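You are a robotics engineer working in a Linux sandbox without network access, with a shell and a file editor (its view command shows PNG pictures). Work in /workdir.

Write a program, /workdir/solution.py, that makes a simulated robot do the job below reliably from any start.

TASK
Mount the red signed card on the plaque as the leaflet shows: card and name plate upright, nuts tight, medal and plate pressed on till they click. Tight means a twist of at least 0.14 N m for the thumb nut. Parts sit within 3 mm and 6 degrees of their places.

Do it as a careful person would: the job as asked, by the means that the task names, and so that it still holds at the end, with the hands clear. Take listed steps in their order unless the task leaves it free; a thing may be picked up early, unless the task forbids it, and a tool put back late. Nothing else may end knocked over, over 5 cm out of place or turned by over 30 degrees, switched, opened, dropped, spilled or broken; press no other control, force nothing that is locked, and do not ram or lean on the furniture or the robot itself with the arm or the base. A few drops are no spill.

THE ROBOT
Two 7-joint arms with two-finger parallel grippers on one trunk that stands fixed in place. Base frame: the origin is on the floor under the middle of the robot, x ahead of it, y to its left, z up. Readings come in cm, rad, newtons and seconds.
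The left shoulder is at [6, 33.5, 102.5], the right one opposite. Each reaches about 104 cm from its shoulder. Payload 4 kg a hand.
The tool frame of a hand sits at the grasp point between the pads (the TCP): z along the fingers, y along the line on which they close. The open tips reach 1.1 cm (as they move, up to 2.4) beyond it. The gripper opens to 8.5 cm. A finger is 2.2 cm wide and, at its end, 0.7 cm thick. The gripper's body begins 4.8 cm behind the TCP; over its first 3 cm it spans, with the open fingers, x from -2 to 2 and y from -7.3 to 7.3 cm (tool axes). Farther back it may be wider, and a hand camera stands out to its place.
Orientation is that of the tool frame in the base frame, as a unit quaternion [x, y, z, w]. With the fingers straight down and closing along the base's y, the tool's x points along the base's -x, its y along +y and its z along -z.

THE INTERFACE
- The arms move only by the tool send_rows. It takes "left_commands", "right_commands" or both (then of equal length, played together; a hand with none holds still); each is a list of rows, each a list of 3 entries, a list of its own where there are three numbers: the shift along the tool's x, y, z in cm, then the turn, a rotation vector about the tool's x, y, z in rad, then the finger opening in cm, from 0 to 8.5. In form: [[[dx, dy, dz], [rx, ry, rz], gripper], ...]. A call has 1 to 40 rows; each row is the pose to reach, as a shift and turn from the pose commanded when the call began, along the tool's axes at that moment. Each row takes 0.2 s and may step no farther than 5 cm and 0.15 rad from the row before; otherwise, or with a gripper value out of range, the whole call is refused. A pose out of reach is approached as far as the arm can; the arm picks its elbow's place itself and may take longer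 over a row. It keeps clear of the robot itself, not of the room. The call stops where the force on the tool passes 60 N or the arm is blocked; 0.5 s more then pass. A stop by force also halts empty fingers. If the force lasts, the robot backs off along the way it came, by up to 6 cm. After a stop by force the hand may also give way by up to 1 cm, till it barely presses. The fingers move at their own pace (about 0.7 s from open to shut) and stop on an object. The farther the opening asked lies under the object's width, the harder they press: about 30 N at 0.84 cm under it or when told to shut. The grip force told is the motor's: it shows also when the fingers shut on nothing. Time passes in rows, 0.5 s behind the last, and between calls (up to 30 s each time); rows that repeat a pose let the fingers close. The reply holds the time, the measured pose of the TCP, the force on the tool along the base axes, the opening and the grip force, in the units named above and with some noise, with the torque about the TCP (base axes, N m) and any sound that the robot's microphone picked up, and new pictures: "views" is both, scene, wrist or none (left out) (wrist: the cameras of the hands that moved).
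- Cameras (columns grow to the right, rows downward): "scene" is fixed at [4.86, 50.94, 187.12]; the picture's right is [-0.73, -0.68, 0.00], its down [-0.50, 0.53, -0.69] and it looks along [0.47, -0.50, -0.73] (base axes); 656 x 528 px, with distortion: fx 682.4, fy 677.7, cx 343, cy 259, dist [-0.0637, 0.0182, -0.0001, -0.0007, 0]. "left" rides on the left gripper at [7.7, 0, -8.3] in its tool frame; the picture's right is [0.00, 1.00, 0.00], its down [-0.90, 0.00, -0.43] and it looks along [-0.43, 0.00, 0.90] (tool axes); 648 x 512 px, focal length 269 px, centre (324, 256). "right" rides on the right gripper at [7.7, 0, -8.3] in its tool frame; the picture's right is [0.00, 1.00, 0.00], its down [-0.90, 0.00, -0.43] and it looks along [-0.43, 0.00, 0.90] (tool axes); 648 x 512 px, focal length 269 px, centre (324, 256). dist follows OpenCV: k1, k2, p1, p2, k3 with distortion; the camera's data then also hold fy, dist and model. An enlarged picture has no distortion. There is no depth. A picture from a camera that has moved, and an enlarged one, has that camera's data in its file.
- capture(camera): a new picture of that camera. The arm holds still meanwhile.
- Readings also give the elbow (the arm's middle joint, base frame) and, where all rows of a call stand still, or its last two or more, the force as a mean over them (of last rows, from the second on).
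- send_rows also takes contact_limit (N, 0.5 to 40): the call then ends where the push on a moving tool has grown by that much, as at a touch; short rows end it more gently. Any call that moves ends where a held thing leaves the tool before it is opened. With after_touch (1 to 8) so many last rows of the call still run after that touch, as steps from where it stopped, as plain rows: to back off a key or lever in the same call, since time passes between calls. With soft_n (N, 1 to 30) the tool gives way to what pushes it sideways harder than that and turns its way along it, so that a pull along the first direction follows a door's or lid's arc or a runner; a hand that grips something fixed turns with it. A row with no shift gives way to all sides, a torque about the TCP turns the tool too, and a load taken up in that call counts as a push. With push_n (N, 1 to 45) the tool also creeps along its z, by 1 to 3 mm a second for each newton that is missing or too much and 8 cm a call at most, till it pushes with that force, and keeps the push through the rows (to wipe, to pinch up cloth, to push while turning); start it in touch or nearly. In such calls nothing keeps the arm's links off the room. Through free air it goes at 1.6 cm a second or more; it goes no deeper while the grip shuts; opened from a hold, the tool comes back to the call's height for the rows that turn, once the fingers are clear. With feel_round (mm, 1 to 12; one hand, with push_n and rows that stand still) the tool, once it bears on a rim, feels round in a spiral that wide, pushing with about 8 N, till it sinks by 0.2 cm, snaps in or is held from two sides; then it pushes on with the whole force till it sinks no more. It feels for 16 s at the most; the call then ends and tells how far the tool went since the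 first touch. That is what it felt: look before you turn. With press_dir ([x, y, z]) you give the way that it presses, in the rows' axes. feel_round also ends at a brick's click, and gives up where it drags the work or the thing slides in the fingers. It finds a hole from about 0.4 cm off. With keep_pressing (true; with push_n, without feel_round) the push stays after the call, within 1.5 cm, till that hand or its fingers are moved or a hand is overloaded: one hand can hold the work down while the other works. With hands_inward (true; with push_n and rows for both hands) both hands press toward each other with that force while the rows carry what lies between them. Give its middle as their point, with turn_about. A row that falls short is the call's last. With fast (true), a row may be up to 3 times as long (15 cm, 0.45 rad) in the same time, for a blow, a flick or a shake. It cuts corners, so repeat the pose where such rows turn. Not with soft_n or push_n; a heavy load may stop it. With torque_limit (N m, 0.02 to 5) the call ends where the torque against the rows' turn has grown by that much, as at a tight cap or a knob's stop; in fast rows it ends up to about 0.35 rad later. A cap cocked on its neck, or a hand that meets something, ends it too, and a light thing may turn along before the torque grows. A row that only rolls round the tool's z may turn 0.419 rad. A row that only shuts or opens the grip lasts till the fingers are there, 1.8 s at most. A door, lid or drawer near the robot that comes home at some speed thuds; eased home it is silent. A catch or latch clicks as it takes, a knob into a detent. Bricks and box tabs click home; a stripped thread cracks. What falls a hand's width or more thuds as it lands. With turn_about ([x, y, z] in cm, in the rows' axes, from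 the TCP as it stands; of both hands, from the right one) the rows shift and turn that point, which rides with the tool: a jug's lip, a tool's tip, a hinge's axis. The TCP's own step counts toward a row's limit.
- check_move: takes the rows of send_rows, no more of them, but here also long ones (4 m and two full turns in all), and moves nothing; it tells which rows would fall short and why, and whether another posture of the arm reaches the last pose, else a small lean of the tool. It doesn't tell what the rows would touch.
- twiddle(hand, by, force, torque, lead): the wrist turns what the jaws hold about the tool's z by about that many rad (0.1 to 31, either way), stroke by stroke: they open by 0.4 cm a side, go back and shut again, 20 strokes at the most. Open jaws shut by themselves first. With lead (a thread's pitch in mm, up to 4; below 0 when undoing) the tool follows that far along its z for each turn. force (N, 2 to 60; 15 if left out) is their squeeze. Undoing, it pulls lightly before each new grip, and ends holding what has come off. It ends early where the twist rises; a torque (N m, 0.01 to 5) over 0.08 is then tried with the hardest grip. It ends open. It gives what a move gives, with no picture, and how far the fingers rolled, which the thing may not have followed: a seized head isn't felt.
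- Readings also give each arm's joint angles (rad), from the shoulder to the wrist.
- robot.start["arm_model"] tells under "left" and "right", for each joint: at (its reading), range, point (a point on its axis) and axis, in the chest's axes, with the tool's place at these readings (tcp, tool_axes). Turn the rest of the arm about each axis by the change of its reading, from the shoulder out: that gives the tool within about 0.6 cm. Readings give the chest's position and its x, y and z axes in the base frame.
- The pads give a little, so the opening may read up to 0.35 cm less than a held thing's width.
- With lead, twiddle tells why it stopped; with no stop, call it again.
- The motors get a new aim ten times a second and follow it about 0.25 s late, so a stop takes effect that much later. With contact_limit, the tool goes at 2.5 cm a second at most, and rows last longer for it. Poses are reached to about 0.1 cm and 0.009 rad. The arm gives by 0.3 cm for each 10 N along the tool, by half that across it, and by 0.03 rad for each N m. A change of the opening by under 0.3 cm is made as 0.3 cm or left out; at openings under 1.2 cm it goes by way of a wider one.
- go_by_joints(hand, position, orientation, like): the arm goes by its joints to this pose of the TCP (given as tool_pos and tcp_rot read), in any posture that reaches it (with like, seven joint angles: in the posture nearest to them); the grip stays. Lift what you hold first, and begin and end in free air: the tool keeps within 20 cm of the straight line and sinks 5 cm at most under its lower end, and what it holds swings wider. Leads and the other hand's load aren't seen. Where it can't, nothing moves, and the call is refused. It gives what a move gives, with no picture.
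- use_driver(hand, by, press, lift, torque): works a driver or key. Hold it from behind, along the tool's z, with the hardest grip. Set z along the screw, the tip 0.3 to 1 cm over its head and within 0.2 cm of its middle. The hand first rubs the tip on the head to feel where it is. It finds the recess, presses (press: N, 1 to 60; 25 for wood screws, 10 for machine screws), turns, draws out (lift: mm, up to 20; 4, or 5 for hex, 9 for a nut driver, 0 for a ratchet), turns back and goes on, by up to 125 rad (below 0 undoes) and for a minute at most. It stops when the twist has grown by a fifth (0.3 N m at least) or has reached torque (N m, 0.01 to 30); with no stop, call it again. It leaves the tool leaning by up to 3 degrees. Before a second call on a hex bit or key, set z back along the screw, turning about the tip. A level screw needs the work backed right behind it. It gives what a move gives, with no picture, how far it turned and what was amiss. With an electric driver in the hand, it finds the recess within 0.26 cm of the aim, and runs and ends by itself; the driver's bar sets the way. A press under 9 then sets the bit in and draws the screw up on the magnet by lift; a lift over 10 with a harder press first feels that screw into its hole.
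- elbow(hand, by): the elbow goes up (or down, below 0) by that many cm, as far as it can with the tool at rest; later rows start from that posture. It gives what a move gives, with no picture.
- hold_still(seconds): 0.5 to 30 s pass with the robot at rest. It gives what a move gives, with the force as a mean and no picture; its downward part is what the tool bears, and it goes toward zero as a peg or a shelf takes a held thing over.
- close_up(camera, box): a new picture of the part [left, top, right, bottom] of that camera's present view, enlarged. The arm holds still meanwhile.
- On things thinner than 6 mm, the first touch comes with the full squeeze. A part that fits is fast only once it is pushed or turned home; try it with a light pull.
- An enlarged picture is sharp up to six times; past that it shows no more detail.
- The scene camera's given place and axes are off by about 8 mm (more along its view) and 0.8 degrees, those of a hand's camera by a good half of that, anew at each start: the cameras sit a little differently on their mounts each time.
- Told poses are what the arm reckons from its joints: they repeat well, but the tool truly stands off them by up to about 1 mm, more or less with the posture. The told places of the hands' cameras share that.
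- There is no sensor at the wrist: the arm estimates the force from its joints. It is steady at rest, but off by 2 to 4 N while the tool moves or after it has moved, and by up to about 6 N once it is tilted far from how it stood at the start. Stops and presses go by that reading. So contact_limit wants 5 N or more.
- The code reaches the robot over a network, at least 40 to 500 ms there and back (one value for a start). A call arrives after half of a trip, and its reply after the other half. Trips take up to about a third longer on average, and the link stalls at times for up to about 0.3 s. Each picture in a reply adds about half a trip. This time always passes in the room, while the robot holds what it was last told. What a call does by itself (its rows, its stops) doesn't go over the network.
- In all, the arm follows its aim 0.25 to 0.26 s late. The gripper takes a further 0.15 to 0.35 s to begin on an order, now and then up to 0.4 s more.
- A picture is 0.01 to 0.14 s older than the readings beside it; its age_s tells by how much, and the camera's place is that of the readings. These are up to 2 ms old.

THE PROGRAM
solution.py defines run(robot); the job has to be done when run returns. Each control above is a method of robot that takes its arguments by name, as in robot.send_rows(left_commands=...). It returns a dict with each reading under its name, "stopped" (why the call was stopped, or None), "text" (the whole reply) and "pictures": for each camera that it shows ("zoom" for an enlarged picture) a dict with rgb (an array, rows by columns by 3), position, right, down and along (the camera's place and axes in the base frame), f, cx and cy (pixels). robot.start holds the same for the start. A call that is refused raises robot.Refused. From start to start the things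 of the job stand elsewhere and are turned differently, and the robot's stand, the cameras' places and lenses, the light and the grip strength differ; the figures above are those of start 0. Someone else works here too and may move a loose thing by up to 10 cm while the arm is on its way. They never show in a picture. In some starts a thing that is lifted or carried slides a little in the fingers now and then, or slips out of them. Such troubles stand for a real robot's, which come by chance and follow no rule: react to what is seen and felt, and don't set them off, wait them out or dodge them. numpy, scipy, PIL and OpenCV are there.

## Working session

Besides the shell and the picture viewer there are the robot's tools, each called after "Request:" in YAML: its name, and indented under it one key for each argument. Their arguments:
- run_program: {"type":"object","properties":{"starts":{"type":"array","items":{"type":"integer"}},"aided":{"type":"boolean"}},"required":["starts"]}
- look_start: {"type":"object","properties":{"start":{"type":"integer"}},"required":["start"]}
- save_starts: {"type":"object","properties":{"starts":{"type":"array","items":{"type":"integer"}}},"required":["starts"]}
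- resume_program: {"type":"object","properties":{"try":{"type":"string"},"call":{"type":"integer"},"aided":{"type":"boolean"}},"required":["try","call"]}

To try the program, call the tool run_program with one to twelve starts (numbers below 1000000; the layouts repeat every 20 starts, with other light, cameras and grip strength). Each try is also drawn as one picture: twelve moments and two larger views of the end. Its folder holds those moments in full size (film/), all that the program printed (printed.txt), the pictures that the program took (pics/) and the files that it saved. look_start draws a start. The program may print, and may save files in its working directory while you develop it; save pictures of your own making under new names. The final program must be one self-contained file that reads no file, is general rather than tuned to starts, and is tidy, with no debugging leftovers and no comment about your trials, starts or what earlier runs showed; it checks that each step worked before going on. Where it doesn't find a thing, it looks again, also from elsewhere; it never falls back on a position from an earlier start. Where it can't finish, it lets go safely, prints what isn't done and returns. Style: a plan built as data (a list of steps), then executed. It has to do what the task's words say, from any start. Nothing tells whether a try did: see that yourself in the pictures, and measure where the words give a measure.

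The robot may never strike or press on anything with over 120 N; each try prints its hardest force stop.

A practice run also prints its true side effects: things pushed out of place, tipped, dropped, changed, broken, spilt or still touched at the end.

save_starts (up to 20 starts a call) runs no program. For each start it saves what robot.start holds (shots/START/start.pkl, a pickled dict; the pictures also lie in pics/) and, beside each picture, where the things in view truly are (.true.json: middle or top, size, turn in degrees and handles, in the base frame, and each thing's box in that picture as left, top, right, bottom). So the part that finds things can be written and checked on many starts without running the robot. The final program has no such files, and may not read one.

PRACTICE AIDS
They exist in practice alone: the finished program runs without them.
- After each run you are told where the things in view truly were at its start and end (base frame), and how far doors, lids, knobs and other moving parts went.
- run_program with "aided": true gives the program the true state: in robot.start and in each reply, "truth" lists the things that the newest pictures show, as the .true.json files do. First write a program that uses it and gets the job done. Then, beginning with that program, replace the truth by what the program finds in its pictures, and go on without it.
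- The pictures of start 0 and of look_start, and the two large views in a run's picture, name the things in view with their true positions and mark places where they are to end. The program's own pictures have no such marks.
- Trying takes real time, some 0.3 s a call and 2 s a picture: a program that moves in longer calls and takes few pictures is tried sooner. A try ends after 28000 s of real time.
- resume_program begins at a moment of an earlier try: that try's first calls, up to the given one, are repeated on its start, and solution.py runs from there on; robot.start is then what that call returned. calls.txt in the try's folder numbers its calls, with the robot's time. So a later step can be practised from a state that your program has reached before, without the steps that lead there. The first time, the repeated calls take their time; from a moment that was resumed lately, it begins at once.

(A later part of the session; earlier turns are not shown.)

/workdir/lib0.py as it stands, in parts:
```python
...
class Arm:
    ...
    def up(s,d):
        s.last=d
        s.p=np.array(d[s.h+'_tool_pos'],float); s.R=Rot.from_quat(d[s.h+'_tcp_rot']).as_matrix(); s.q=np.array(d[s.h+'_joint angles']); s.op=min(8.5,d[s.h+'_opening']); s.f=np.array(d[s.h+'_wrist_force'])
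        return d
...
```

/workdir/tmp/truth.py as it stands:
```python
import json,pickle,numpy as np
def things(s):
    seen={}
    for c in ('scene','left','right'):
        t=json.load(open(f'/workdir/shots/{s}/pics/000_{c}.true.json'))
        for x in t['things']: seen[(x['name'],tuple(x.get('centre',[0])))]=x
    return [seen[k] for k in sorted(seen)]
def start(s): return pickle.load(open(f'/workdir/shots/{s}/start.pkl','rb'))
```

Request:
resume_program:
  try: "008_start0"
  call: 50

```text
start 0: the program ran to its end; ended at 273 s after 53 calls; force stops 0; side effects: none; picture: runs/009_start0/film.png
truly, at the start (base frame, cm): walnut plaque middle [56.6, -8.1, 95.3], turned -89.0 degrees; card bed middle [56.5, 9.8, 95.6], turned -90.0 degrees; signed card middle [56.0, -34.5, 95.1], turned -89.0 degrees; acrylic cover middle [56.5, 20.2, 95.3], turned -90.0 degrees; thumb nut middle [60.6, 26.6, 93.7], turned 81.0 degrees; thumb nut middle [43.5, 26.7, 93.7], turned -90.0 degrees; thumb nut middle [43.6, 8.2, 93.8], turned -44.0 degrees; thumb nut middle [44.1, 0.7, 93.7], turned -173.0 degrees; football medal middle [43.4, -23.2, 94.6], turned -150.0 degrees; name plate middle [47.0, -45.1, 93.7], turned 6.0 degrees; signed card middle [55.7, -24.1, 95.1], turned -89.0 degrees; parts rest middle [51.9, -29.4, 94.0], turned -89.0 degrees
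truly, at the end (base frame, cm): walnut plaque middle [56.6, -8.1, 95.3], turned -89.0 degrees; card bed middle [56.6, -4.1, 95.8], turned -89.0 degrees; signed card middle [56.6, -4.2, 96.1], turned -89.0 degrees; acrylic cover middle [56.6, -4.1, 96.7], turned -89.0 degrees; thumb nut middle [60.6, 26.6, 93.7], turned 81.0 degrees; thumb nut middle [43.5, 26.7, 93.7], turned -90.0 degrees; thumb nut middle [43.6, 8.2, 93.8], turned -44.0 degrees; thumb nut middle [47.6, -7.0, 94.0], turned 135.0 degrees; football medal middle [43.4, -23.2, 94.6], turned -150.0 degrees; name plate middle [47.0, -45.1, 93.7], turned 6.0 degrees; signed card middle [55.7, -24.1, 95.1], turned -89.0 degrees; parts rest middle [51.9, -29.4, 94.0], turned -89.0 degrees; third cabinet shallow drawer middle [56.3, -5.7, 81.3], slid to 0.0 (shut 0.0, open 32.0); parts rest middle [54.1, 15.0, 94.0], turned -90.0 degrees; card plaque leaflet middle [76.2, -3.6, 106.3], turned -90.0 degrees; third cabinet tool drawer middle [56.1, -5.7, 72.9], slid to 0.0 (shut 0.0, open 32.0)
truly, parts that move: third cabinet shallow drawer slides from 0 (shut) to 320 (open) mm: 0 at the start, 0 to 0 on the way, 0 at the end; light tent button slides from 0 (shut) to 2 (open) mm: -0 at the start, -0 to -0 on the way, -0 at the end; third cabinet tool drawer slides from 0 (shut) to 320 (open) mm: 0 at the start, 0 to 0 on the way, 0 at the end; second cabinet shallow drawer slides from 0 (shut) to 320 (open) mm: 0 at the start, 0 to 0 on the way, 0 at the end
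s 106.2 [ 50.72  -6.61 100.41] q7 -1.417 op 2.08 17.0 F [-0.6  1.4 -0.4] 0.1 ['stopped in row 10 (left hand): the force on the tool changed by as muc']
fw 108.2 [ 50.82  -6.53 100.35] q7 -0.681 op 2.08 16.9 F [ 0.5 -0.1  4.3] 0.05 []
fw 110.2 [ 50.87  -6.56 100.28] q7 0.044 op 2.08 17.2 F [-0.6  0.3  3.6] 0.07 []
fw 112.2 [ 50.83  -6.59 100.23] q7 0.778 op 2.08 17.1 F [0.4 0.  5. ] 0.08 []
fw 114.2 [ 50.72  -6.7  100.04] q7 1.51 op 2.08 16.8 F [ 0.1 -0.7  2.8] 0.04 []
fw 116.8 [50.62 -6.68 99.73] q7 2.231 op 1.96 16.2 F [-3.7  0.1  4.2] 0.04 []
pull 118.2 [50.66 -6.59 99.8 ] q7 2.229 op 1.96 16.5 F [-1.9 -0.4  1.1] 0.06 []
back 119.4 [50.68 -6.58 99.8 ] q7 2.229 op 1.96 16.6 F [-2.2 -0.2  4.1] 0.04 []
fw 132.7 [50.73 -6.59 99.42] q7 2.199 op 1.6 0.0 F [-0.7 -0.3 -0.9] 0.01 []
fw 145.0 [50.77 -6.54 99.33] q7 2.553 op 1.6 0.1 F [-0.7  0.7  0.4] -0.02 []
fw 157.6 [50.74 -6.56 99.32] q7 2.613 op 1.56 0.1 F [ 0.2 -1.4  3.5] 0.13 []
fw 170.3 [50.7  -6.57 99.32] q7 2.611 op 1.56 0.1 F [-0.9  0.2  5. ] 0.11 []
fw 183.6 [50.65 -6.57 99.34] q7 2.567 op 1.6 0.0 F [-2.2  0.5  5.1] 0.01 []
fw 196.9 [50.59 -6.59 99.33] q7 2.588 op 1.6 0.2 F [-1.7  0.3  6.3] 0.11 []
fw 210.1 [50.6  -6.56 99.34] q7 2.597 op 1.6 0.2 F [-3.1  1.7  8.2] -0.02 []
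real 164.7711272239685
-1.41:0.01 -1.00:-0.04 -0.59:-0.09 -0.18:0.03 0.37:0.01 0.93:-0.10 1.49:-0.02 2.06:0.11 2.63:0.03  229.6 [50.64 -6.64 99.31] q7 2.63 op 1.04 0.1 F [-1.1  1.5  8.6] 0.03 []
-1.33:-0.07 -0.93:0.08 -0.52:0.09 -0.10:-0.03 0.45:0.14 1.00:-0.02 1.56:0.11 2.13:0.05 2.70:0.06  249.0 [50.69 -6.56 99.34] q7 2.704 op 0.88 0.0 F [-3.3  1.6 10.8] 0.06 []
-1.33:-0.05 -0.93:-0.05 -0.52:0.10 -0.11:0.05 0.45:0.00 1.00:0.01 1.56:0.13 2.12:0.06 2.70:0.11  269.1 [50.67 -6.6  99.34] q7 2.704 op 1.0 0.0 F [-2.5  1.9 11.4] 0.11 []
```

```bash
cd /workdir; mkdir -p src
cat > src/10_base.py <<'EOF'
"""Mount the red signed card on the walnut plaque, in the order of the leaflet.

Lengths are in cm, angles in rad, forces in N. Poses are 4x4 matrices in the base frame. A part's
own frame has its origin in the middle of its top face, x along its reading direction and z out of
that face.
"""
from dataclasses import dataclass, field
from itertools import product

import cv2
import numpy as np
from scipy.ndimage import gaussian_filter1d
from scipy.optimize import least_squares
from scipy.spatial.transform import Rotation

UP = np.array([0.0, 0.0, 1.0])


class Setback(Exception):
    """An attempt went wrong in a way that looking and trying again may mend."""


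# ---------------------------------------------------------------------------------------------
# Poses
# ---------------------------------------------------------------------------------------------

def shift(x=0.0, y=0.0, z=0.0):
    pose = np.eye(4)
    pose[:3, 3] = x, y, z
    return pose


def turn(x=0.0, y=0.0, z=0.0):
    pose = np.eye(4)
    pose[:3, :3] = cv2.Rodrigues(np.array([x, y, z], float))[0]
    return pose


def inverse(pose):
    return np.linalg.inv(pose)


def apply(pose, points):
    return np.asarray(points, float) @ pose[:3, :3].T + pose[:3, 3]


def placed(pose, position):
    """The pose with its orientation kept and another position."""
    moved = pose.copy()
    moved[:3, 3] = position
    return moved


def rotvec(pose):
    return Rotation.from_matrix(pose[:3, :3]).as_rotvec()


def heading(pose):
    return np.arctan2(pose[1, 0], pose[0, 0])


def tilt(pose):
    """Angle between the pose's z axis and the vertical, either way up."""
    return np.arccos(min(1.0, abs(pose[2, 2])))


def unit(vectors):
    vectors = np.asarray(vectors, float)
    return vectors / np.maximum(np.linalg.norm(vectors, axis=-1, keepdims=True), 1e-9)


def wrap(angle):
    return (angle + np.pi) % (2 * np.pi) - np.pi


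def swing(source, target):
    """The shortest turn that takes one direction to another."""
    axis = np.cross(source, target)
    return turn(*unit(axis) * np.arctan2(np.linalg.norm(axis), np.dot(source, target)))


def pointing_down(position, camera_side):
    """Tool pose with the fingers straight down and the camera towards the given heading."""
    return shift(*position) @ turn(z=camera_side) @ turn(x=np.pi)


def corners(xs, ys, zs):
    return np.array(list(product(xs, ys, zs)), float)


EOF
cat > src/20_arm.py <<'EOF'
# ---------------------------------------------------------------------------------------------
# The hand's shape, its camera and the arm
# ---------------------------------------------------------------------------------------------

MAX_OPENING = 8.5
WRIST_ROLL_LIMIT = 2.85


def tip_reach(opening):
    """How far the fingertips stand beyond the TCP; they swing on a parallel linkage."""
    return np.sqrt(5.715 ** 2 - (opening / 2 - 0.58) ** 2) - 3.28


def finger_hulls(opening):
    """Convex pieces of the fingers, their links and the palm, in the tool frame."""
    gap, tip = opening / 2, tip_reach(opening)
    pad = np.vstack([corners((-1.1, 1.1), (gap, gap + 0.75), (tip,)),
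                     corners((-1.1, 1.1), (gap, gap + 1.35), (tip - 3.8,))])
    link = np.vstack([corners((-1.9, 1.9), (gap + 0.1, gap + 3.3), (tip - 3.9, tip - 5.4)),
                      corners((-2.0, 2.0), (0.7, 7.3), (-7.8,))])
    palm = corners((-3.6, 3.6), (-3.6, 3.6), (-6.3, -7.8))
    return [pad, pad * [1, -1, 1], link, link * [1, -1, 1], palm]


class View:
    """One picture of a hand's camera, with the pose of the tool when it was taken."""

    def __init__(self, picture, tool, mount, opening):
        self.rgb = np.ascontiguousarray(picture["rgb"])
        self.focal = picture["f"]
        self.middle = np.array([picture["cx"], picture["cy"]])
        self.size = np.array(self.rgb.shape[1::-1])
        self.tool, self.camera = tool, tool @ mount
        self.eye = self.camera[:3, 3]
        self.open_to_view = np.ones(self.rgb.shape[:2], np.uint8)
        for hull in finger_hulls(opening):
            outline = np.clip(self.project(apply(tool, hull)), -2e4, 2e4).astype(np.int32)
            cv2.fillConvexPoly(self.open_to_view, cv2.convexHull(outline), 0)

    def project(self, points):
        local = (np.asarray(points, float) - self.eye) @ self.camera[:3, :3]
        return self.focal * local[..., :2] / np.maximum(local[..., 2:], 0.1) + self.middle

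    def rays(self, pixels):
        flat = (np.asarray(pixels, float) - self.middle) / self.focal
        local = np.concatenate([flat, np.ones(flat.shape[:-1] + (1,))], -1)
        return unit(local @ self.camera[:3, :3].T)

    def shows(self, pixels):
        """Which pixels lie in the picture and are not covered by the hand."""
        inside = np.all((pixels >= 1) & (pixels < self.size - 2), -1)
        index = np.clip(pixels, 0, self.size - 1).astype(int)
        return inside & (self.open_to_view[index[..., 1], index[..., 0]] > 0)

    def flatten(self, plane, shape, scale):
        """The picture as laid on a plane, and where it is valid.

        Columns run along the plane's x and rows along its y, `scale` pixels to the cm; the
        plane's origin is in the middle.
        """
        steps = plane[:3, :2] / scale
        origin = plane[:3, 3] - steps @ (np.array(shape) - 1) / 2 - self.eye
        lens = np.array([[self.focal, 0, self.middle[0]], [0, self.focal, self.middle[1]], [0, 0, 1]])
        warp = lens @ self.camera[:3, :3].T @ np.c_[steps, origin]
        shrink = self.focal / np.linalg.norm(plane[:3, 3] - self.eye) / scale
        source = cv2.GaussianBlur(self.rgb, (0, 0), 0.4 * shrink) if shrink > 1.5 else self.rgb
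        flags = cv2.WARP_INVERSE_MAP | cv2.INTER_LINEAR
        image = cv2.warpPerspective(source, warp, shape, flags=flags, borderMode=cv2.BORDER_REPLICATE)
        valid = cv2.warpPerspective(self.open_to_view, warp, shape, flags=cv2.WARP_INVERSE_MAP)
        columns, rows = np.meshgrid(np.arange(shape[0]), np.arange(shape[1]))
        ahead = warp[2, 0] * columns + warp[2, 1] * rows + warp[2, 2] > 0
        return image, (valid > 0) & ahead


def on_plane(plane, shape, scale, pixels):
    """Base-frame points of pixels in a picture made by View.flatten."""
    flat = (np.asarray(pixels, float) - (np.array(shape) - 1) / 2) / scale
    return plane[:3, 3] + flat @ plane[:3, :2].T


class Arm:
    """One arm: its readings, its reach, its moves and its camera."""

    def __init__(self, robot, name):
        self.robot, self.name = robot, name
        self.read(robot.start)
        self.grip = MAX_OPENING
        model = robot.start["arm_model"][name]
        chest = np.eye(4)
        chest[:3, :3] = np.transpose(robot.start["chest axes"])
        chest[:3, 3] = robot.start["chest position"]
        self.shoulder, elbow, wrist, tcp = apply(chest, [*model["point"][1:6:2], model["tcp"]])
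        self.upper, self.fore, self.hand = np.linalg.norm(
            np.diff([self.shoulder, elbow, wrist, tcp], axis=0), axis=1)
        self.side = np.sign(self.shoulder[1])
        self.lens = robot.start["pictures"][name]
        camera = placed(np.eye(4), self.lens["position"])
        camera[:3, :3] = Rotation.from_matrix(
            np.c_[self.lens["right"], self.lens["down"], self.lens["along"]]).as_matrix()
        self.mount = inverse(self.pose) @ camera

    def read(self, reply):
        self.reply = reply
        self.pose = placed(np.eye(4), reply[f"{self.name}_tool_pos"])
        self.pose[:3, :3] = Rotation.from_quat(reply[f"{self.name}_tcp_rot"]).as_matrix()
        self.joints = np.array(reply[f"{self.name}_joint angles"])
        self.opening = reply[f"{self.name}_opening"]
        self.squeeze = reply[f"{self.name}_grasp_force"]
        self.force = np.array(reply[f"{self.name}_wrist_force"])
        self.torque = np.array(reply[f"{self.name}_wrist_torque"])
        return reply

    @property
    def position(self):
        return self.pose[:3, 3]

    @property
    def roll(self):
        """Clockwise turn of the wrist from the middle of its range."""
        return self.side * self.joints[6]

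    def posture(self, pose):
        """With the elbow up: reach to spare (cm), the wrist's bend and the wrist's roll."""
        span = pose[:3, 3] - self.hand * pose[:3, 2] - self.shoulder
        length = np.linalg.norm(span)
        spare = min(self.upper + self.fore - length, length - 26.0)
        along = span / length
        run = min(self.upper, (length ** 2 + self.upper ** 2 - self.fore ** 2) / (2 * length))
        elbow = along * run + unit(UP - along * along[2]) * np.sqrt(max(0.0, self.upper ** 2 - run ** 2))
        forearm = pose[:3, :3].T @ unit(span - elbow)
        return spare, np.arccos(np.clip(forearm[2], -1, 1)), -np.arctan2(forearm[1], forearm[0])

    def reaches(self, pose, margin=1.2):
        spare, bend, roll = self.posture(pose)
        return spare > margin and 0.35 < bend < 1.95 and abs(roll) < WRIST_ROLL_LIMIT

    def rolled_to(self, pose, roll):
        """The pose turned about its own z so that the wrist has the given roll."""
        return pose @ turn(z=roll - self.posture(pose)[2])

    def line(self, start, goal, step=4.5):
        """Poses along a straight line, turning the way round that the wrist's range allows."""
        first, last = self.posture(start)[2], self.posture(goal)[2]
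        if np.allclose(start, self.pose):
            first = self.roll + wrap(first - self.roll)
        lean = rotvec(swing(start[:3, 2], goal[:3, 2]))
        span = goal[:3, 3] - start[:3, 3]

        def at(share):
            pose = placed(turn(*lean * share) @ start, start[:3, 3] + span * share)
            return self.rolled_to(pose, first + (last - first) * share)

        probes = [at(share) for share in np.linspace(0, 1, 7)]
        steepest = max(np.linalg.norm(rotvec(inverse(a) @ b)) for a, b in zip(probes, probes[1:]))
        count = int(np.ceil(max(np.linalg.norm(span) / step, 6 * steepest / 0.135, 1)))
        return [at(index / count) for index in range(1, count + 1)]

    def rows(self, steps, **options):
        """Send poses given in the tool's present frame, each with its finger opening."""
        rows = [[pose[:3, 3].tolist(), rotvec(pose).tolist(), float(opening)] for pose, opening in steps]
        self.grip = rows[-1][2]
        return self.read(self.robot.send_rows(**{f"{self.name}_commands": rows}, **options))

    def follow(self, path, opening=None, **options):
        """Go through base-frame poses; tell whether the last one was reached without a stop."""
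        opening = self.grip if opening is None else opening
        origin = self.pose
        for index in range(0, len(path), 20):
            part = path[index:index + 20]
            reply = self.rows([(inverse(origin) @ pose, opening) for pose in part], **options)
            if reply["stopped"]:
                return False
            origin = part[-1]
        return True

    def move(self, goal, opening=None, step=4.5, **options):
        return self.follow(self.line(self.pose, goal, step), opening, **options)

    def settle(self, goal, tolerance=0.025):
        """Correct what is left between the measured pose and the goal."""
        for _ in range(5):
            error = inverse(self.pose) @ goal
            if np.linalg.norm(error[:3, 3]) < tolerance and np.linalg.norm(rotvec(error)) < 0.005:
                return
            self.move(goal)

    def fingers(self, opening):
        return self.rows([(np.eye(4), opening)])

    def rest(self, seconds=0.5):
        return self.read(self.robot.hold_still(seconds=seconds))

    def look(self, points=None):
        """A picture of the whole view, or an enlarged one that just holds the given points."""
        if points is None:
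            picture = self.robot.capture(camera=self.name)["pictures"][self.name]
        else:
            whole = View(self.lens, self.pose, self.mount, self.opening)
            pixels = np.clip(whole.project(points), 0, whole.size)
            low, high = pixels.min(0), pixels.max(0)
            size = whole.size * np.clip(((high - low) / whole.size).max(), 1 / 6, 1)
            low = np.clip((low + high - size) / 2, 0, whole.size - size)
            box = [int(value) for value in (*low, *(low + size))]
            picture = self.robot.close_up(camera=self.name, box=box)["pictures"]["zoom"]
        return View(picture, self.pose, self.mount, self.opening)


EOF
cat > build.py <<'EOF'
#!/usr/bin/env python3
"""build.py [dev/driver.py] : concatenates src/*.py (and a dev driver) into solution.py; always writes core.py"""
import sys,glob
s=''.join(open(f).read() for f in sorted(glob.glob('/workdir/src/*.py'))).rstrip()+'\n'
open('/workdir/core.py','w').write(s)
for d in sys.argv[1:]: s+='\n\n'+open(d).read()
open('/workdir/solution.py','w').write(s)
EOF
chmod +x build.py; mkdir -p dev; ./build.py; python3 - <<'EOF'
import sys,pickle; sys.path[:0]=['/workdir','/workdir/tmp']
from core import *
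from truth import *
class Rb: pass
for s in (0,1,2,3,10):
    rb=Rb(); rb.start=start(s)
    for h in('left','right'):
        a=Arm(rb,h); print(s,h,np.round(a.posture(a.pose),3),a.joints[5],a.roll,a.joints[2],round(a.upper,2),round(a.fore,2),round(a.hand,2))
print([round(tip_reach(w),2) for w in (0,2.1,3.6,5,6.4,7,8.5)])
rb=Rb(); rb.start=start(0); a=Arm(rb,'right')
L=pickle.load(open('/workdir/runs/005_start0/log.pkl','rb'))
for n,h,tp,tq,q,p in L:
    P=placed(np.eye(4),tp); P[:3,:3]=Rotation.from_quat(tq).as_matrix(); print(np.round(a.posture(P),2),q[5],-q[6],q[2])
L=pickle.load(open('/workdir/runs/006_start0/log.pkl','rb'))
ims=[]
for n,h,tp,tq,op,p in L:
    if n in('fing8.5','fing5','fing2.1'):
        P=placed(np.eye(4),tp); P[:3,:3]=Rotation.from_quat(tq).as_matrix()
        m=a.mount@shift(-0.4666,-0.0068,0.2698)@turn(0.0047,-0.0055,-0.0013)
        v=View(p,P,m,op); im=v.rgb[:,:,::-1].copy(); im[...,2][v.open_to_view==0]//=2; im[...,2][v.open_to_view==0]+=110; ims.append(im[250:])
cv2.imwrite('/workdir/tmp/m1.png',np.hstack(ims))
EOF
```

```text
0 left [14.436  1.76  -2.522] 1.763 -2.426 0.674 42.08 31.45 30.95
0 right [14.437  1.821 -2.601] 1.82 -2.623 0.017 42.08 31.44 30.95
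1 left [7.709 1.753 2.504] 1.752 2.494 -0.075 42.08 31.44 30.95
1 right [16.313  1.89   3.105] 2.047 -2.421 0.899 42.08 31.44 30.95
2 left [14.402  1.647  2.439] 1.648 2.457 0.007 42.07 31.44 30.95
2 right [16.917  1.714 -2.948] 1.77 -2.566 -1.649 42.09 31.44 30.95
3 left [15.069  1.643  2.462] 1.644 2.48 0.007 42.08 31.44 30.95
3 right [17.998  1.627 -2.887] 1.703 -2.454 -1.581 42.09 31.44 30.95
10 left [16.279  1.783  2.628] 1.782 2.646 0.234 42.07 31.44 30.95
10 right [17.483  1.628  2.207] 1.627 2.196 -0.084 42.08 31.45 30.95
[np.float64(2.41), np.float64(2.42), np.float64(2.3), np.float64(2.1), np.float64(1.8), np.float64(1.63), np.float64(1.1)]
[14.46  1.38 -3.06] 1.389 -3.063 -0.023
[12.19  1.58 -3.05] 1.588 -3.053 -0.04
[ 6.97  1.78 -2.62] 1.791 -2.649 0.042
[ 6.4   1.81 -1.94] 1.815 -2.03 0.215
[14.43  1.39 -1.5 ] 1.398 -1.63 0.328
[19.55  1.11 -1.46] 1.112 -1.573 0.335
[ 8.94  1.68 -0.82] 1.669 -1.011 0.473
[14.42  1.39 -0.43] 1.414 -0.651 0.541
[17.05  1.34  0.08] 1.377 -0.185 0.684
[19.8   1.19 -0.27] 1.283 -0.473 0.628
[14.46  1.38  0.87] 1.454 0.524 0.85
[14.49  1.38  1.66] 1.503 1.223 1.04
[8.14 1.73 1.44] 1.895 1.131 0.871
[14.32  1.39  2.36] 1.562 1.84 1.206
```

View /workdir/tmp/m1.png

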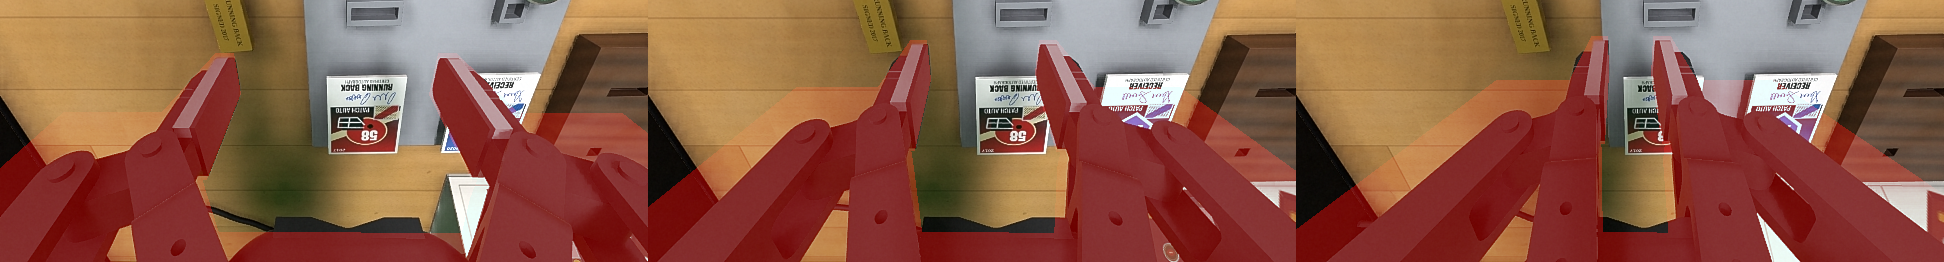

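```bash
cd /workdir; python3 - <<'EOF'
s=open('src/20_arm.py').read()
s=s.replace("corners((-1.1, 1.1), (gap, gap + 1.35), (tip - 3.8,))])","corners((-1.1, 1.1), (gap, gap + 1.35), (tip - 1.6, tip - 3.8))])")
s=s.replace('''    def posture(self, pose):
        """With the elbow up: reach to spare (cm), the wrist's bend and the wrist's roll."""
        span = pose[:3, 3] - self.hand * pose[:3, 2] - self.shoulder
        length = np.linalg.norm(span)
        spare = min(self.upper + self.fore - length, length - 26.0)
        along = span / length
        run = min(self.upper, (length ** 2 + self.upper ** 2 - self.fore ** 2) / (2 * length))
        elbow = along * run + unit(UP - along * along[2]) * np.sqrt(max(0.0, self.upper ** 2 - run ** 2))
        forearm = pose[:3, :3].T @ unit(span - elbow)
''','''    def links(self, pose):
        """With the elbow up: the vectors from the shoulder to the elbow and to the wrist."""
        span = pose[:3, 3] - self.hand * pose[:3, 2] - self.shoulder
        length = np.linalg.norm(span)
        along = span / length
        run = min(self.upper, (length ** 2 + self.upper ** 2 - self.fore ** 2) / (2 * length))
        return along * run + unit(UP - along * along[2]) * np.sqrt(self.upper ** 2 - run ** 2), span

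    def posture(self, pose):
        """With the elbow up: reach to spare (cm), the wrist's bend and the wrist's roll."""
        elbow, span = self.links(pose)
        length = np.linalg.norm(span)
        spare = min(self.upper + self.fore - length, length - 26.0)
        forearm = pose[:3, :3].T @ unit(span - elbow)
''')
s=s.replace('''    def settle(self''','''    def unwind(self, goal):
        """Go to an upright pose in free air by the joints, ending with the elbow up."""
        elbow, span = self.links(goal)
        _, bend, roll = self.posture(goal)
        like = [-self.side * np.arctan2(span[1], span[0]),
                np.arctan2(elbow @ unit(span * [1, 1, 0]), elbow[2]), 0.0,
                np.arccos(unit(elbow) @ unit(span - elbow)), 0.0, bend, self.side * roll]
        try:
            self.read(self.robot.go_by_joints(
                hand=self.name, position=goal[:3, 3].tolist(), like=[float(angle) for angle in like],
                orientation=Rotation.from_matrix(goal[:3, :3]).as_quat().tolist()))
        except self.robot.Refused:
            return False
        return True

    def settle(self''')
open('src/20_arm.py','w').write(s)
EOF
cat > dev/collect.py <<'EOF'
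import os,pickle,sys,time
sys.path.insert(0,'/workdir/tmp')
from truth import things
def run(robot):
    s=int(os.getcwd().split('start')[-1]); T=things(s%20); t0=time.time()
    A={h:Arm(robot,h) for h in('left','right')}; log=[]
    def rec(a,tag,pts=None,box=None):
        if box is not None: r=robot.close_up(camera=a.name,box=box); p=r['pictures']['zoom']
        else:
            got=[]; orig=robot.close_up
            class P:
                Refused=robot.Refused
                def close_up(s,**k): got.append(robot.close_up(**k)); return got[0]
                def capture(s,**k): got.append(robot.capture(**k)); return got[0]
            a.robot=P(); a.look(pts); a.robot=robot; r=got[0]; p=list(r['pictures'].values())[0]
        log.append(dict(tag=tag,hand=a.name,tool=a.pose,opening=a.opening,pic=p,mount=a.mount,truth=r.get('truth'),q=a.joints))
    def go(a,goal):
        ok=a.follow(a.line(a.pose,goal)+[goal])
        if not ok or np.linalg.norm(a.position-goal[:3,3])>0.5: print('SHORT',a.name,np.round(goal[:3,3],1),a.joints,[l[:150] for l in a.reply['text'].split('\n') if 'row' in l])
    home={h:pointing_down([33,a.side*30,117],0) for h,a in A.items()}
    for h,a in A.items():
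        if not a.unwind(home[h]): print('refused',h); go(a,home[h])
        rec(a,'home')
    get=lambda n:[t for t in T if t['name']==n]
    P=np.array(get('walnut plaque')[0]['centre'])
    for h,dys in(('left',(32,12)),('right',(-30,-8))):
        a=A[h]
        for dy in dys:
            g=pointing_down([P[0]-4,np.clip(P[1]+dy,-36,45),115],0)
            while a.posture(g)[0]<2: g[:2,3]-=unit(g[:2,3]-a.shoulder[:2])
            go(a,g); rec(a,'survey',box=[81,0,567,384])
        X=np.array(get('card bed')[0]['centre'])+[-5,3,0] if h=='left' else np.mean([t['centre'] for t in get('signed card')],0)+[-4,0,0]
        eye=np.array([X[0],X[1],115.])
        def station(roll,rx,ry,d):
            g=a.rolled_to(pointing_down(eye,0),a.side*roll)
            g=turn(z=0)@g@turn(rx,ry,0)
            return placed(g,eye+d-g[:3,:3]@a.mount[:3,3])
        spec=[(0.1,0,0,[0,0,0]),(1.3,0,0,[0,0,0]),(1.3,0.3,0,[0,0,0]),(1.3,-0.3,0,[0,0,0]),(1.3,0,0.3,[0,0,0]),(1.3,0,0,[0,4,0]),(1.3,0,0,[-4,-3,0]),(2.5,0,0,[0,0,0])]
        while min(a.posture(station(*x))[0] for x in spec)<2: eye[:2]-=unit(eye[:2]-a.shoulder[:2])
        for x in spec:
            go(a,station(*x)); a.rest(); rec(a,'cal',apply(shift(eye[0],eye[1],95),corners((-9,9),(-9,9),(0,))))
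        names=['card bed','acrylic cover','thumb nut'] if h=='left' else ['walnut plaque','signed card','football medal','name plate']
        for n in names:
            for t in get(n)[:1] if n=='signed card' and 0 else get(n):
                if n=='signed card' and t['centre'][1]>np.mean([u['centre'][1] for u in get(n)]): continue
                X=np.array(t['centre']); rad=np.linalg.norm(t['size'][:2])/2+1; big=rad>5
                for sd in(-1,1):
                    g=a.rolled_to(pointing_down(X,0),a.side*2.5)@shift(-2 if not big else -4,4.5*sd,-(9 if not big else 12 if rad<10 else 16))
                    while a.posture(g)[0]<2 or g[0,3]>P[0]+6+0.4*(g[2,3]-100) and abs(g[1,3]-P[1])<34: g[:2,3]-=unit(g[:2,3]-a.shoulder[:2])
                    g=a.rolled_to(g,a.side*2.5)
                    go(a,g); rec(a,(n,tuple(X)),apply(shift(*X),corners((-rad,rad),(-rad,rad),(0,))*(0.8 if big else 1)))
        go(a,home[h]); print(h,a.joints)
    print('real',round(time.time()-t0),'clock',a.reply['clock'])
    pickle.dump(log,open(f'/workdir/data/c{s}.pkl','wb'))
EOF
mkdir -p data; ./build.py dev/collect.py; df -h /workdir | tail -1
```

```text
/dev/vda        252G  1.6G   80G   2% /
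```

Request:
run_program:
  starts: [22,23,30,37]
  aided: true

```text
start 22: the program ran to its end; ended at 133 s after 102 calls; force stops 0; side effects: none; picture: runs/010_start22/film.png
truly, at the start (base frame, cm): walnut plaque middle [49.7, -8.5, 95.3], turned -99.0 degrees; card bed middle [51.5, 9.8, 95.6], turned -90.0 degrees; signed card middle [51.3, -38.5, 95.1], turned -95.0 degrees; acrylic cover middle [51.5, 20.2, 95.3], turned -90.0 degrees; thumb nut middle [41.8, 26.9, 94.0], turned 0.0 degrees; thumb nut middle [38.2, 16.6, 93.7], turned 119.0 degrees; thumb nut middle [38.2, 25.2, 93.7], turned -2.0 degrees; thumb nut middle [38.4, 8.5, 94.0], turned -90.0 degrees; football medal middle [41.0, -33.7, 94.6], turned 65.0 degrees; name plate middle [39.1, -44.3, 93.7], turned -22.0 degrees; signed card middle [52.2, -28.1, 95.1], turned -95.0 degrees; parts rest middle [47.8, -33.0, 94.0], turned -95.0 degrees; parts rest middle [49.1, 15.0, 94.0], turned -90.0 degrees; card plaque leaflet middle [70.9, 4.8, 106.3], turned -90.0 degrees; third cabinet shallow drawer middle [51.3, -5.7, 81.3], slid to 0.0 (shut 0.0, open 32.0)
truly, at the end (base frame, cm): walnut plaque middle [49.7, -8.5, 95.3], turned -99.0 degrees; card bed middle [51.5, 9.8, 95.6], turned -90.0 degrees; signed card middle [51.3, -38.5, 95.1], turned -95.0 degrees; acrylic cover middle [51.5, 20.2, 95.3], turned -90.0 degrees; thumb nut middle [41.8, 26.9, 94.0], turned 0.0 degrees; thumb nut middle [38.2, 16.6, 93.7], turned 119.0 degrees; thumb nut middle [38.2, 25.2, 93.7], turned -2.0 degrees; thumb nut middle [38.4, 8.5, 94.0], turned -90.0 degrees; football medal middle [41.0, -33.7, 94.6], turned 65.0 degrees; name plate middle [39.1, -44.3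, 93.7], turned -22.0 degrees; parts rest middle [47.8, -33.0, 94.0], turned -95.0 degrees; signed card middle [52.2, -28.1, 95.1], turned -95.0 degrees; parts rest middle [49.1, 15.0, 94.0], turned -90.0 degrees
truly, parts that move: third cabinet shallow drawer slides from 0 (shut) to 320 (open) mm: 0 at the start, 0 to 0 on the way, 0 at the end; third cabinet tool drawer slides from 0 (shut) to 320 (open) mm: 0 at the start, 0 to 0 on the way, 0 at the end; second cabinet shallow drawer slides from 0 (shut) to 320 (open) mm: 0 at the start, 0 to 0 on the way, 0 at the end; second cabinet tool drawer slides from 0 (shut) to 320 (open) mm: 0 at the start, 0 to 0 on the way, 0 at the end
left [-0.375 -0.098 -0.412  1.543 -0.042  1.684 -0.038]
right [-0.065 -0.094 -0.147  1.548 -0.016  1.686 -0.084]
real 153 clock 132.4

start 23: the program ran to its end; ended at 117 s after 103 calls; force stops 0; side effects: none; picture: runs/010_start23/film.png
truly, at the start (base frame, cm): walnut plaque middle [58.9, -14.7, 95.3], turned -174.0 degrees; card bed middle [61.4, 1.3, 95.6], turned -94.0 degrees; signed card middle [61.7, -45.3, 95.1], turned -88.0 degrees; acrylic cover middle [62.1, 11.7, 95.3], turned -94.0 degrees; thumb nut middle [56.2, 22.5, 93.7], turned 7.0 degrees; thumb nut middle [48.8, 14.8, 94.0], turned 96.0 degrees; thumb nut middle [51.7, 4.7, 94.5], turned -94.0 degrees; thumb nut middle [46.0, -1.0, 93.7], turned 107.0 degrees; football medal middle [49.2, -33.1, 94.5], turned -141.0 degrees; name plate middle [49.4, -40.3, 94.5], turned 102.0 degrees; parts rest middle [59.3, 6.7, 94.0], turned -94.0 degrees; signed card middle [61.2, -34.9, 95.1], turned -88.0 degrees; parts rest middle [57.4, -40.2, 94.0], turned -88.0 degrees
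truly, at the end (base frame, cm): walnut plaque middle [58.9, -14.7, 95.3], turned -174.0 degrees; card bed middle [61.4, 1.3, 95.6], turned -94.0 degrees; signed card middle [61.7, -45.3, 95.1], turned -88.0 degrees; acrylic cover middle [62.1, 11.7, 95.3], turned -94.0 degrees; thumb nut middle [48.8, 14.8, 94.0], turned 96.0 degrees; thumb nut middle [51.7, 4.7, 94.5], turned -94.0 degrees; thumb nut middle [46.0, -1.0, 93.7], turned 107.0 degrees; football medal middle [49.2, -33.1, 94.5], turned -141.0 degrees; name plate middle [49.4, -40.3, 94.5], turned 102.0 degrees; parts rest middle [57.4, -40.2, 94.0], turned -88.0 degrees; signed card middle [61.2, -34.9, 95.1], turned -88.0 degrees; parts rest middle [59.3, 6.7, 94.0], turned -94.0 degrees
truly, parts that move: third cabinet shallow drawer slides from 0 (shut) to 320 (open) mm: 0 at the start, 0 to 0 on the way, 0 at the end; third cabinet tool drawer slides from 0 (shut) to 320 (open) mm: 0 at the start, 0 to 0 on the way, 0 at the end; third cabinet lowest drawer slides from 0 (shut) to 320 (open) mm: 0 at the start, 0 to 0 on the way, 0 at the end; second cabinet shallow drawer slides from 0 (shut) to 320 (open) mm: 0 at the start, 0 to 0 on the way, 0 at the end; second cabinet tool drawer slides from 0 (shut) to 320 (open) mm: 0 at the start, 0 to 0 on the way, 0 at the end
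left [-0.209 -0.096 -0.272  1.548 -0.028  1.682 -0.07 ]
right [-0.126 -0.093 -0.201  1.545 -0.017  1.689 -0.08 ]
real 149 clock 116.8

start 30: the program ran to its end; ended at 123 s after 104 calls; force stops 5, the hardest at 68 N; side effects: none; picture: runs/010_start30/film.png
truly, at the start (base frame, cm): walnut plaque middle [55.3, 6.0, 95.3], turned 95.0 degrees; card bed middle [56.4, 23.6, 95.6], turned -86.0 degrees; signed card middle [56.7, -23.1, 95.1], turned -88.0 degrees; acrylic cover middle [55.7, 33.9, 95.3], turned -86.0 degrees; thumb nut middle [63.6, 41.7, 93.7], turned -75.0 degrees; thumb nut middle [42.6, 31.4, 94.0], turned -75.0 degrees; thumb nut middle [46.3, 25.6, 94.5], turned -86.0 degrees; thumb nut middle [46.6, 20.6, 94.5], turned -86.0 degrees; football medal middle [66.6, -20.9, 93.7], turned -35.0 degrees; name plate middle [58.6, -30.7, 93.7], turned -140.0 degrees; light tent button middle [34.7, -58.5, 113.0], slid to -0.0 (shut 0.0, open 0.2); parts rest middle [53.6, 28.6, 94.0], turned -86.0 degrees; card plaque leaflet middle [76.0, 11.0, 106.3], turned -90.0 degrees; third cabinet shallow drawer middle [56.3, 9.3, 81.3], slid to 0.0 (shut 0.0, open 32.0)
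truly, at the end (base frame, cm): walnut plaque middle [55.3, 6.0, 95.3], turned 95.0 degrees; card bed middle [56.4, 23.6, 95.6], turned -86.0 degrees; signed card middle [56.7, -23.1, 95.1], turned -88.0 degrees; acrylic cover middle [55.7, 33.9, 95.3], turned -86.0 degrees; thumb nut middle [42.6, 31.4, 94.0], turned -75.0 degrees; thumb nut middle [46.3, 25.6, 94.5], turned -86.0 degrees; thumb nut middle [46.6, 20.6, 94.5], turned -86.0 degrees; football medal middle [66.6, -20.9, 93.7], turned -35.0 degrees; name plate middle [58.6, -30.7, 93.7], turned -140.0 degrees; parts rest middle [53.6, 28.6, 94.0], turned -86.0 degrees; parts rest middle [52.5, -18.0, 94.0], turned -88.0 degrees; signed card middle [56.4, -12.7, 95.1], turned -88.0 degrees
truly, parts that move: light tent button slides from 0 (shut) to 2 (open) mm: -0 at the start, -0 to -0 on the way, -0 at the end; third cabinet shallow drawer slides from 0 (shut) to 320 (open) mm: 0 at the start, 0 to 0 on the way, 0 at the end; second cabinet shallow drawer slides from 0 (shut) to 320 (open) mm: 0 at the start, 0 to 0 on the way, 0 at the end; third cabinet tool drawer slides from 0 (shut) to 320 (open) mm: 0 at the start, 0 to 0 on the way, 0 at the end; third cabinet lowest drawer slides from 0 (shut) to 320 (open) mm: 0 at the start, 0 to 0 on the way, 0 at the end; second cabinet tool drawer slides from 0 (shut) to 320 (open) mm: 0 at the start, 0 to 0 on the way, 0 at the end; second cabinet lowest drawer slides from 0 (shut) to 320 (open) mm: 0 at the start, 0 to 0 on the way, 0 at the end
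left [-0.101 -0.089 -0.182  1.545 -0.016  1.686 -0.082]
SHORT right [ 51.3 -24.  115. ] [-0.74  -0.03  -0.08   1.504  0.188  1.62  -1.253] ['stopped in row 5 (right hand): the arm was blocked (hand on something outside); the commanded pose is now the measured one']
SHORT right [ 51.3  -2.  115. ] [-0.597 -0.093 -0.175  1.567  0.312  1.632 -1.107] ['stopped in row 5 (right hand): the arm was blocked (hand on something outside); the commanded pose is now the measured one']
SHORT right [ 45.4 -25.5 106.6] [-0.574 -0.161 -0.136  1.667  0.155  1.492 -0.695] ['stopped in row 7 (right hand): the force on the tool passed its limit at 68 N (the readings are from after the stop); the commanded pose is now the me']
SHORT right [ 52.3 -30.7 106.6] [-0.579 -0.218 -0.051  1.724  0.086  1.401 -0.412] ['stopped in row 4 (right hand): the force on the tool passed its limit at 68 N (the readings are from after the stop); the commanded pose is now the me']
SHORT right [ 49.8 -30.6 107. ] [-0.564 -0.257  0.054  1.772  0.089  1.316 -0.035] ['stopped in row 5 (right hand): the force on the tool passed its limit at 68 N (the readings are from after the stop); the commanded pose is now the me']
SHORT right [ 54.7 -30.9 107. ] [-0.504 -0.297  0.195  1.827  0.045  1.194  0.387] ['stopped in row 5 (right hand): the force on the tool passed its limit at 67 N (the readings are from after the stop); the commanded pose is now the me']
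SHORT right [ 52.4 -27.9 104.7] [-0.436 -0.309  0.3    1.862 -0.075  1.157  0.714] ['stopped in row 4 (right hand): the force on the tool passed its limit at 66 N (the readings are from after the stop); the commanded pose is now the me']
SHORT right [ 52.3 -26.7 106.6] [-0.29  -0.262  0.134  1.861  0.218  1.194  0.911] ['stopped in row 7 (right hand): the arm was blocked (hand on something outside); the commanded pose is now the measured one']
SHORT right [ 48.3 -33.7 106.6] [-0.241 -0.264  0.143  1.866  0.288  1.223  1.07 ] ['stopped in row 5 (right hand): the arm was blocked (hand on something outside); the commanded pose is now the measured one']
SHORT right [ 59.7 -26.3 106.6] [-0.166 -0.199  0.129  1.789  0.48   1.405  1.388] ['stopped in row 5 (right hand): the arm was blocked (hand on something outside); the commanded pose is now the measured one']
SHORT right [ 55.2  -1.1 111.3] [ 0.466  0.78  -0.386  0.531  0.267  1.868  2.407] []
right [ 0.11  -0.096  0.003  1.553  0.003  1.682 -0.099]
real 176 clock 122.7

start 37: the program ran to its end; ended at 123 s after 103 calls; force stops 0; side effects: none; picture: runs/010_start37/film.png
truly, at the start (base frame, cm): walnut plaque middle [38.5, 2.4, 95.3], turned 173.0 degrees; card bed middle [39.6, 18.7, 95.6], turned -92.0 degrees; signed card middle [43.0, -27.9, 95.1], turned -92.0 degrees; acrylic cover middle [40.0, 29.1, 95.3], turned -92.0 degrees; thumb nut middle [30.2, 31.8, 94.5], turned -92.0 degrees; thumb nut middle [30.0, 26.8, 94.5], turned -92.0 degrees; thumb nut middle [55.3, 31.0, 93.7], turned 69.0 degrees; thumb nut middle [36.4, 36.7, 93.7], turned 120.0 degrees; football medal middle [29.0, -13.2, 93.8], turned -67.0 degrees; name plate middle [30.9, -33.1, 94.2], turned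 152.0 degrees; signed card middle [43.4, -17.5, 95.1], turned -92.0 degrees; parts rest middle [39.2, -22.5, 94.0], turned -92.0 degrees; parts rest middle [37.4, 24.0, 94.0], turned -92.0 degrees; card plaque leaflet middle [60.9, 4.3, 106.3], turned -92.0 degrees; third cabinet shallow drawer middle [41.3, 4.3, 81.3], slid to 0.0 (shut 0.0, open 32.0); light tent plug middle [71.8, -30.0, 106.0], turned -90.0 degrees
truly, at the end (base frame, cm): walnut plaque middle [38.5, 2.4, 95.3], turned 173.0 degrees; card bed middle [39.6, 18.7, 95.6], turned -92.0 degrees; signed card middle [43.0, -27.9, 95.1], turned -92.0 degrees; acrylic cover middle [40.0, 29.1, 95.3], turned -92.0 degrees; thumb nut middle [30.2, 31.8, 94.5], turned -92.0 degrees; thumb nut middle [30.0, 26.8, 94.5], turned -92.0 degrees; thumb nut middle [55.3, 31.0, 93.7], turned 69.0 degrees; thumb nut middle [36.4, 36.7, 93.7], turned 120.0 degrees; football medal middle [29.0, -13.2, 93.8], turned -67.0 degrees; name plate middle [30.9, -33.1, 94.2], turned 152.0 degrees; parts rest middle [37.4, 24.0, 94.0], turned -92.0 degrees; parts rest middle [39.2, -22.5, 94.0], turned -92.0 degrees; signed card middle [43.4, -17.5, 95.1], turned -92.0 degrees; light tent cord middle [63.0, -40.0, 94.6]; light tent plug middle [71.8, -30.0, 106.0], turned -90.0 degrees; card plaque leaflet middle [60.9, 4.3, 106.3], turned -92.0 degrees
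truly, parts that move: third cabinet shallow drawer slides from 0 (shut) to 320 (open) mm: 0 at the start, 0 to 0 on the way, 0 at the end; third cabinet tool drawer slides from 0 (shut) to 320 (open) mm: 0 at the start, 0 to 0 on the way, 0 at the end; second cabinet shallow drawer slides from 0 (shut) to 320 (open) mm: 0 at the start, 0 to 0 on the way, 0 at the end; second cabinet tool drawer slides from 0 (shut) to 320 (open) mm: 0 at the start, 0 to 0 on the way, 0 at the end
left [ 0.267 -0.099  0.133  1.553  0.019  1.686 -0.136]
right [-0.056 -0.098 -0.141  1.553 -0.01   1.682 -0.087]
real 147 clock 122.9
```

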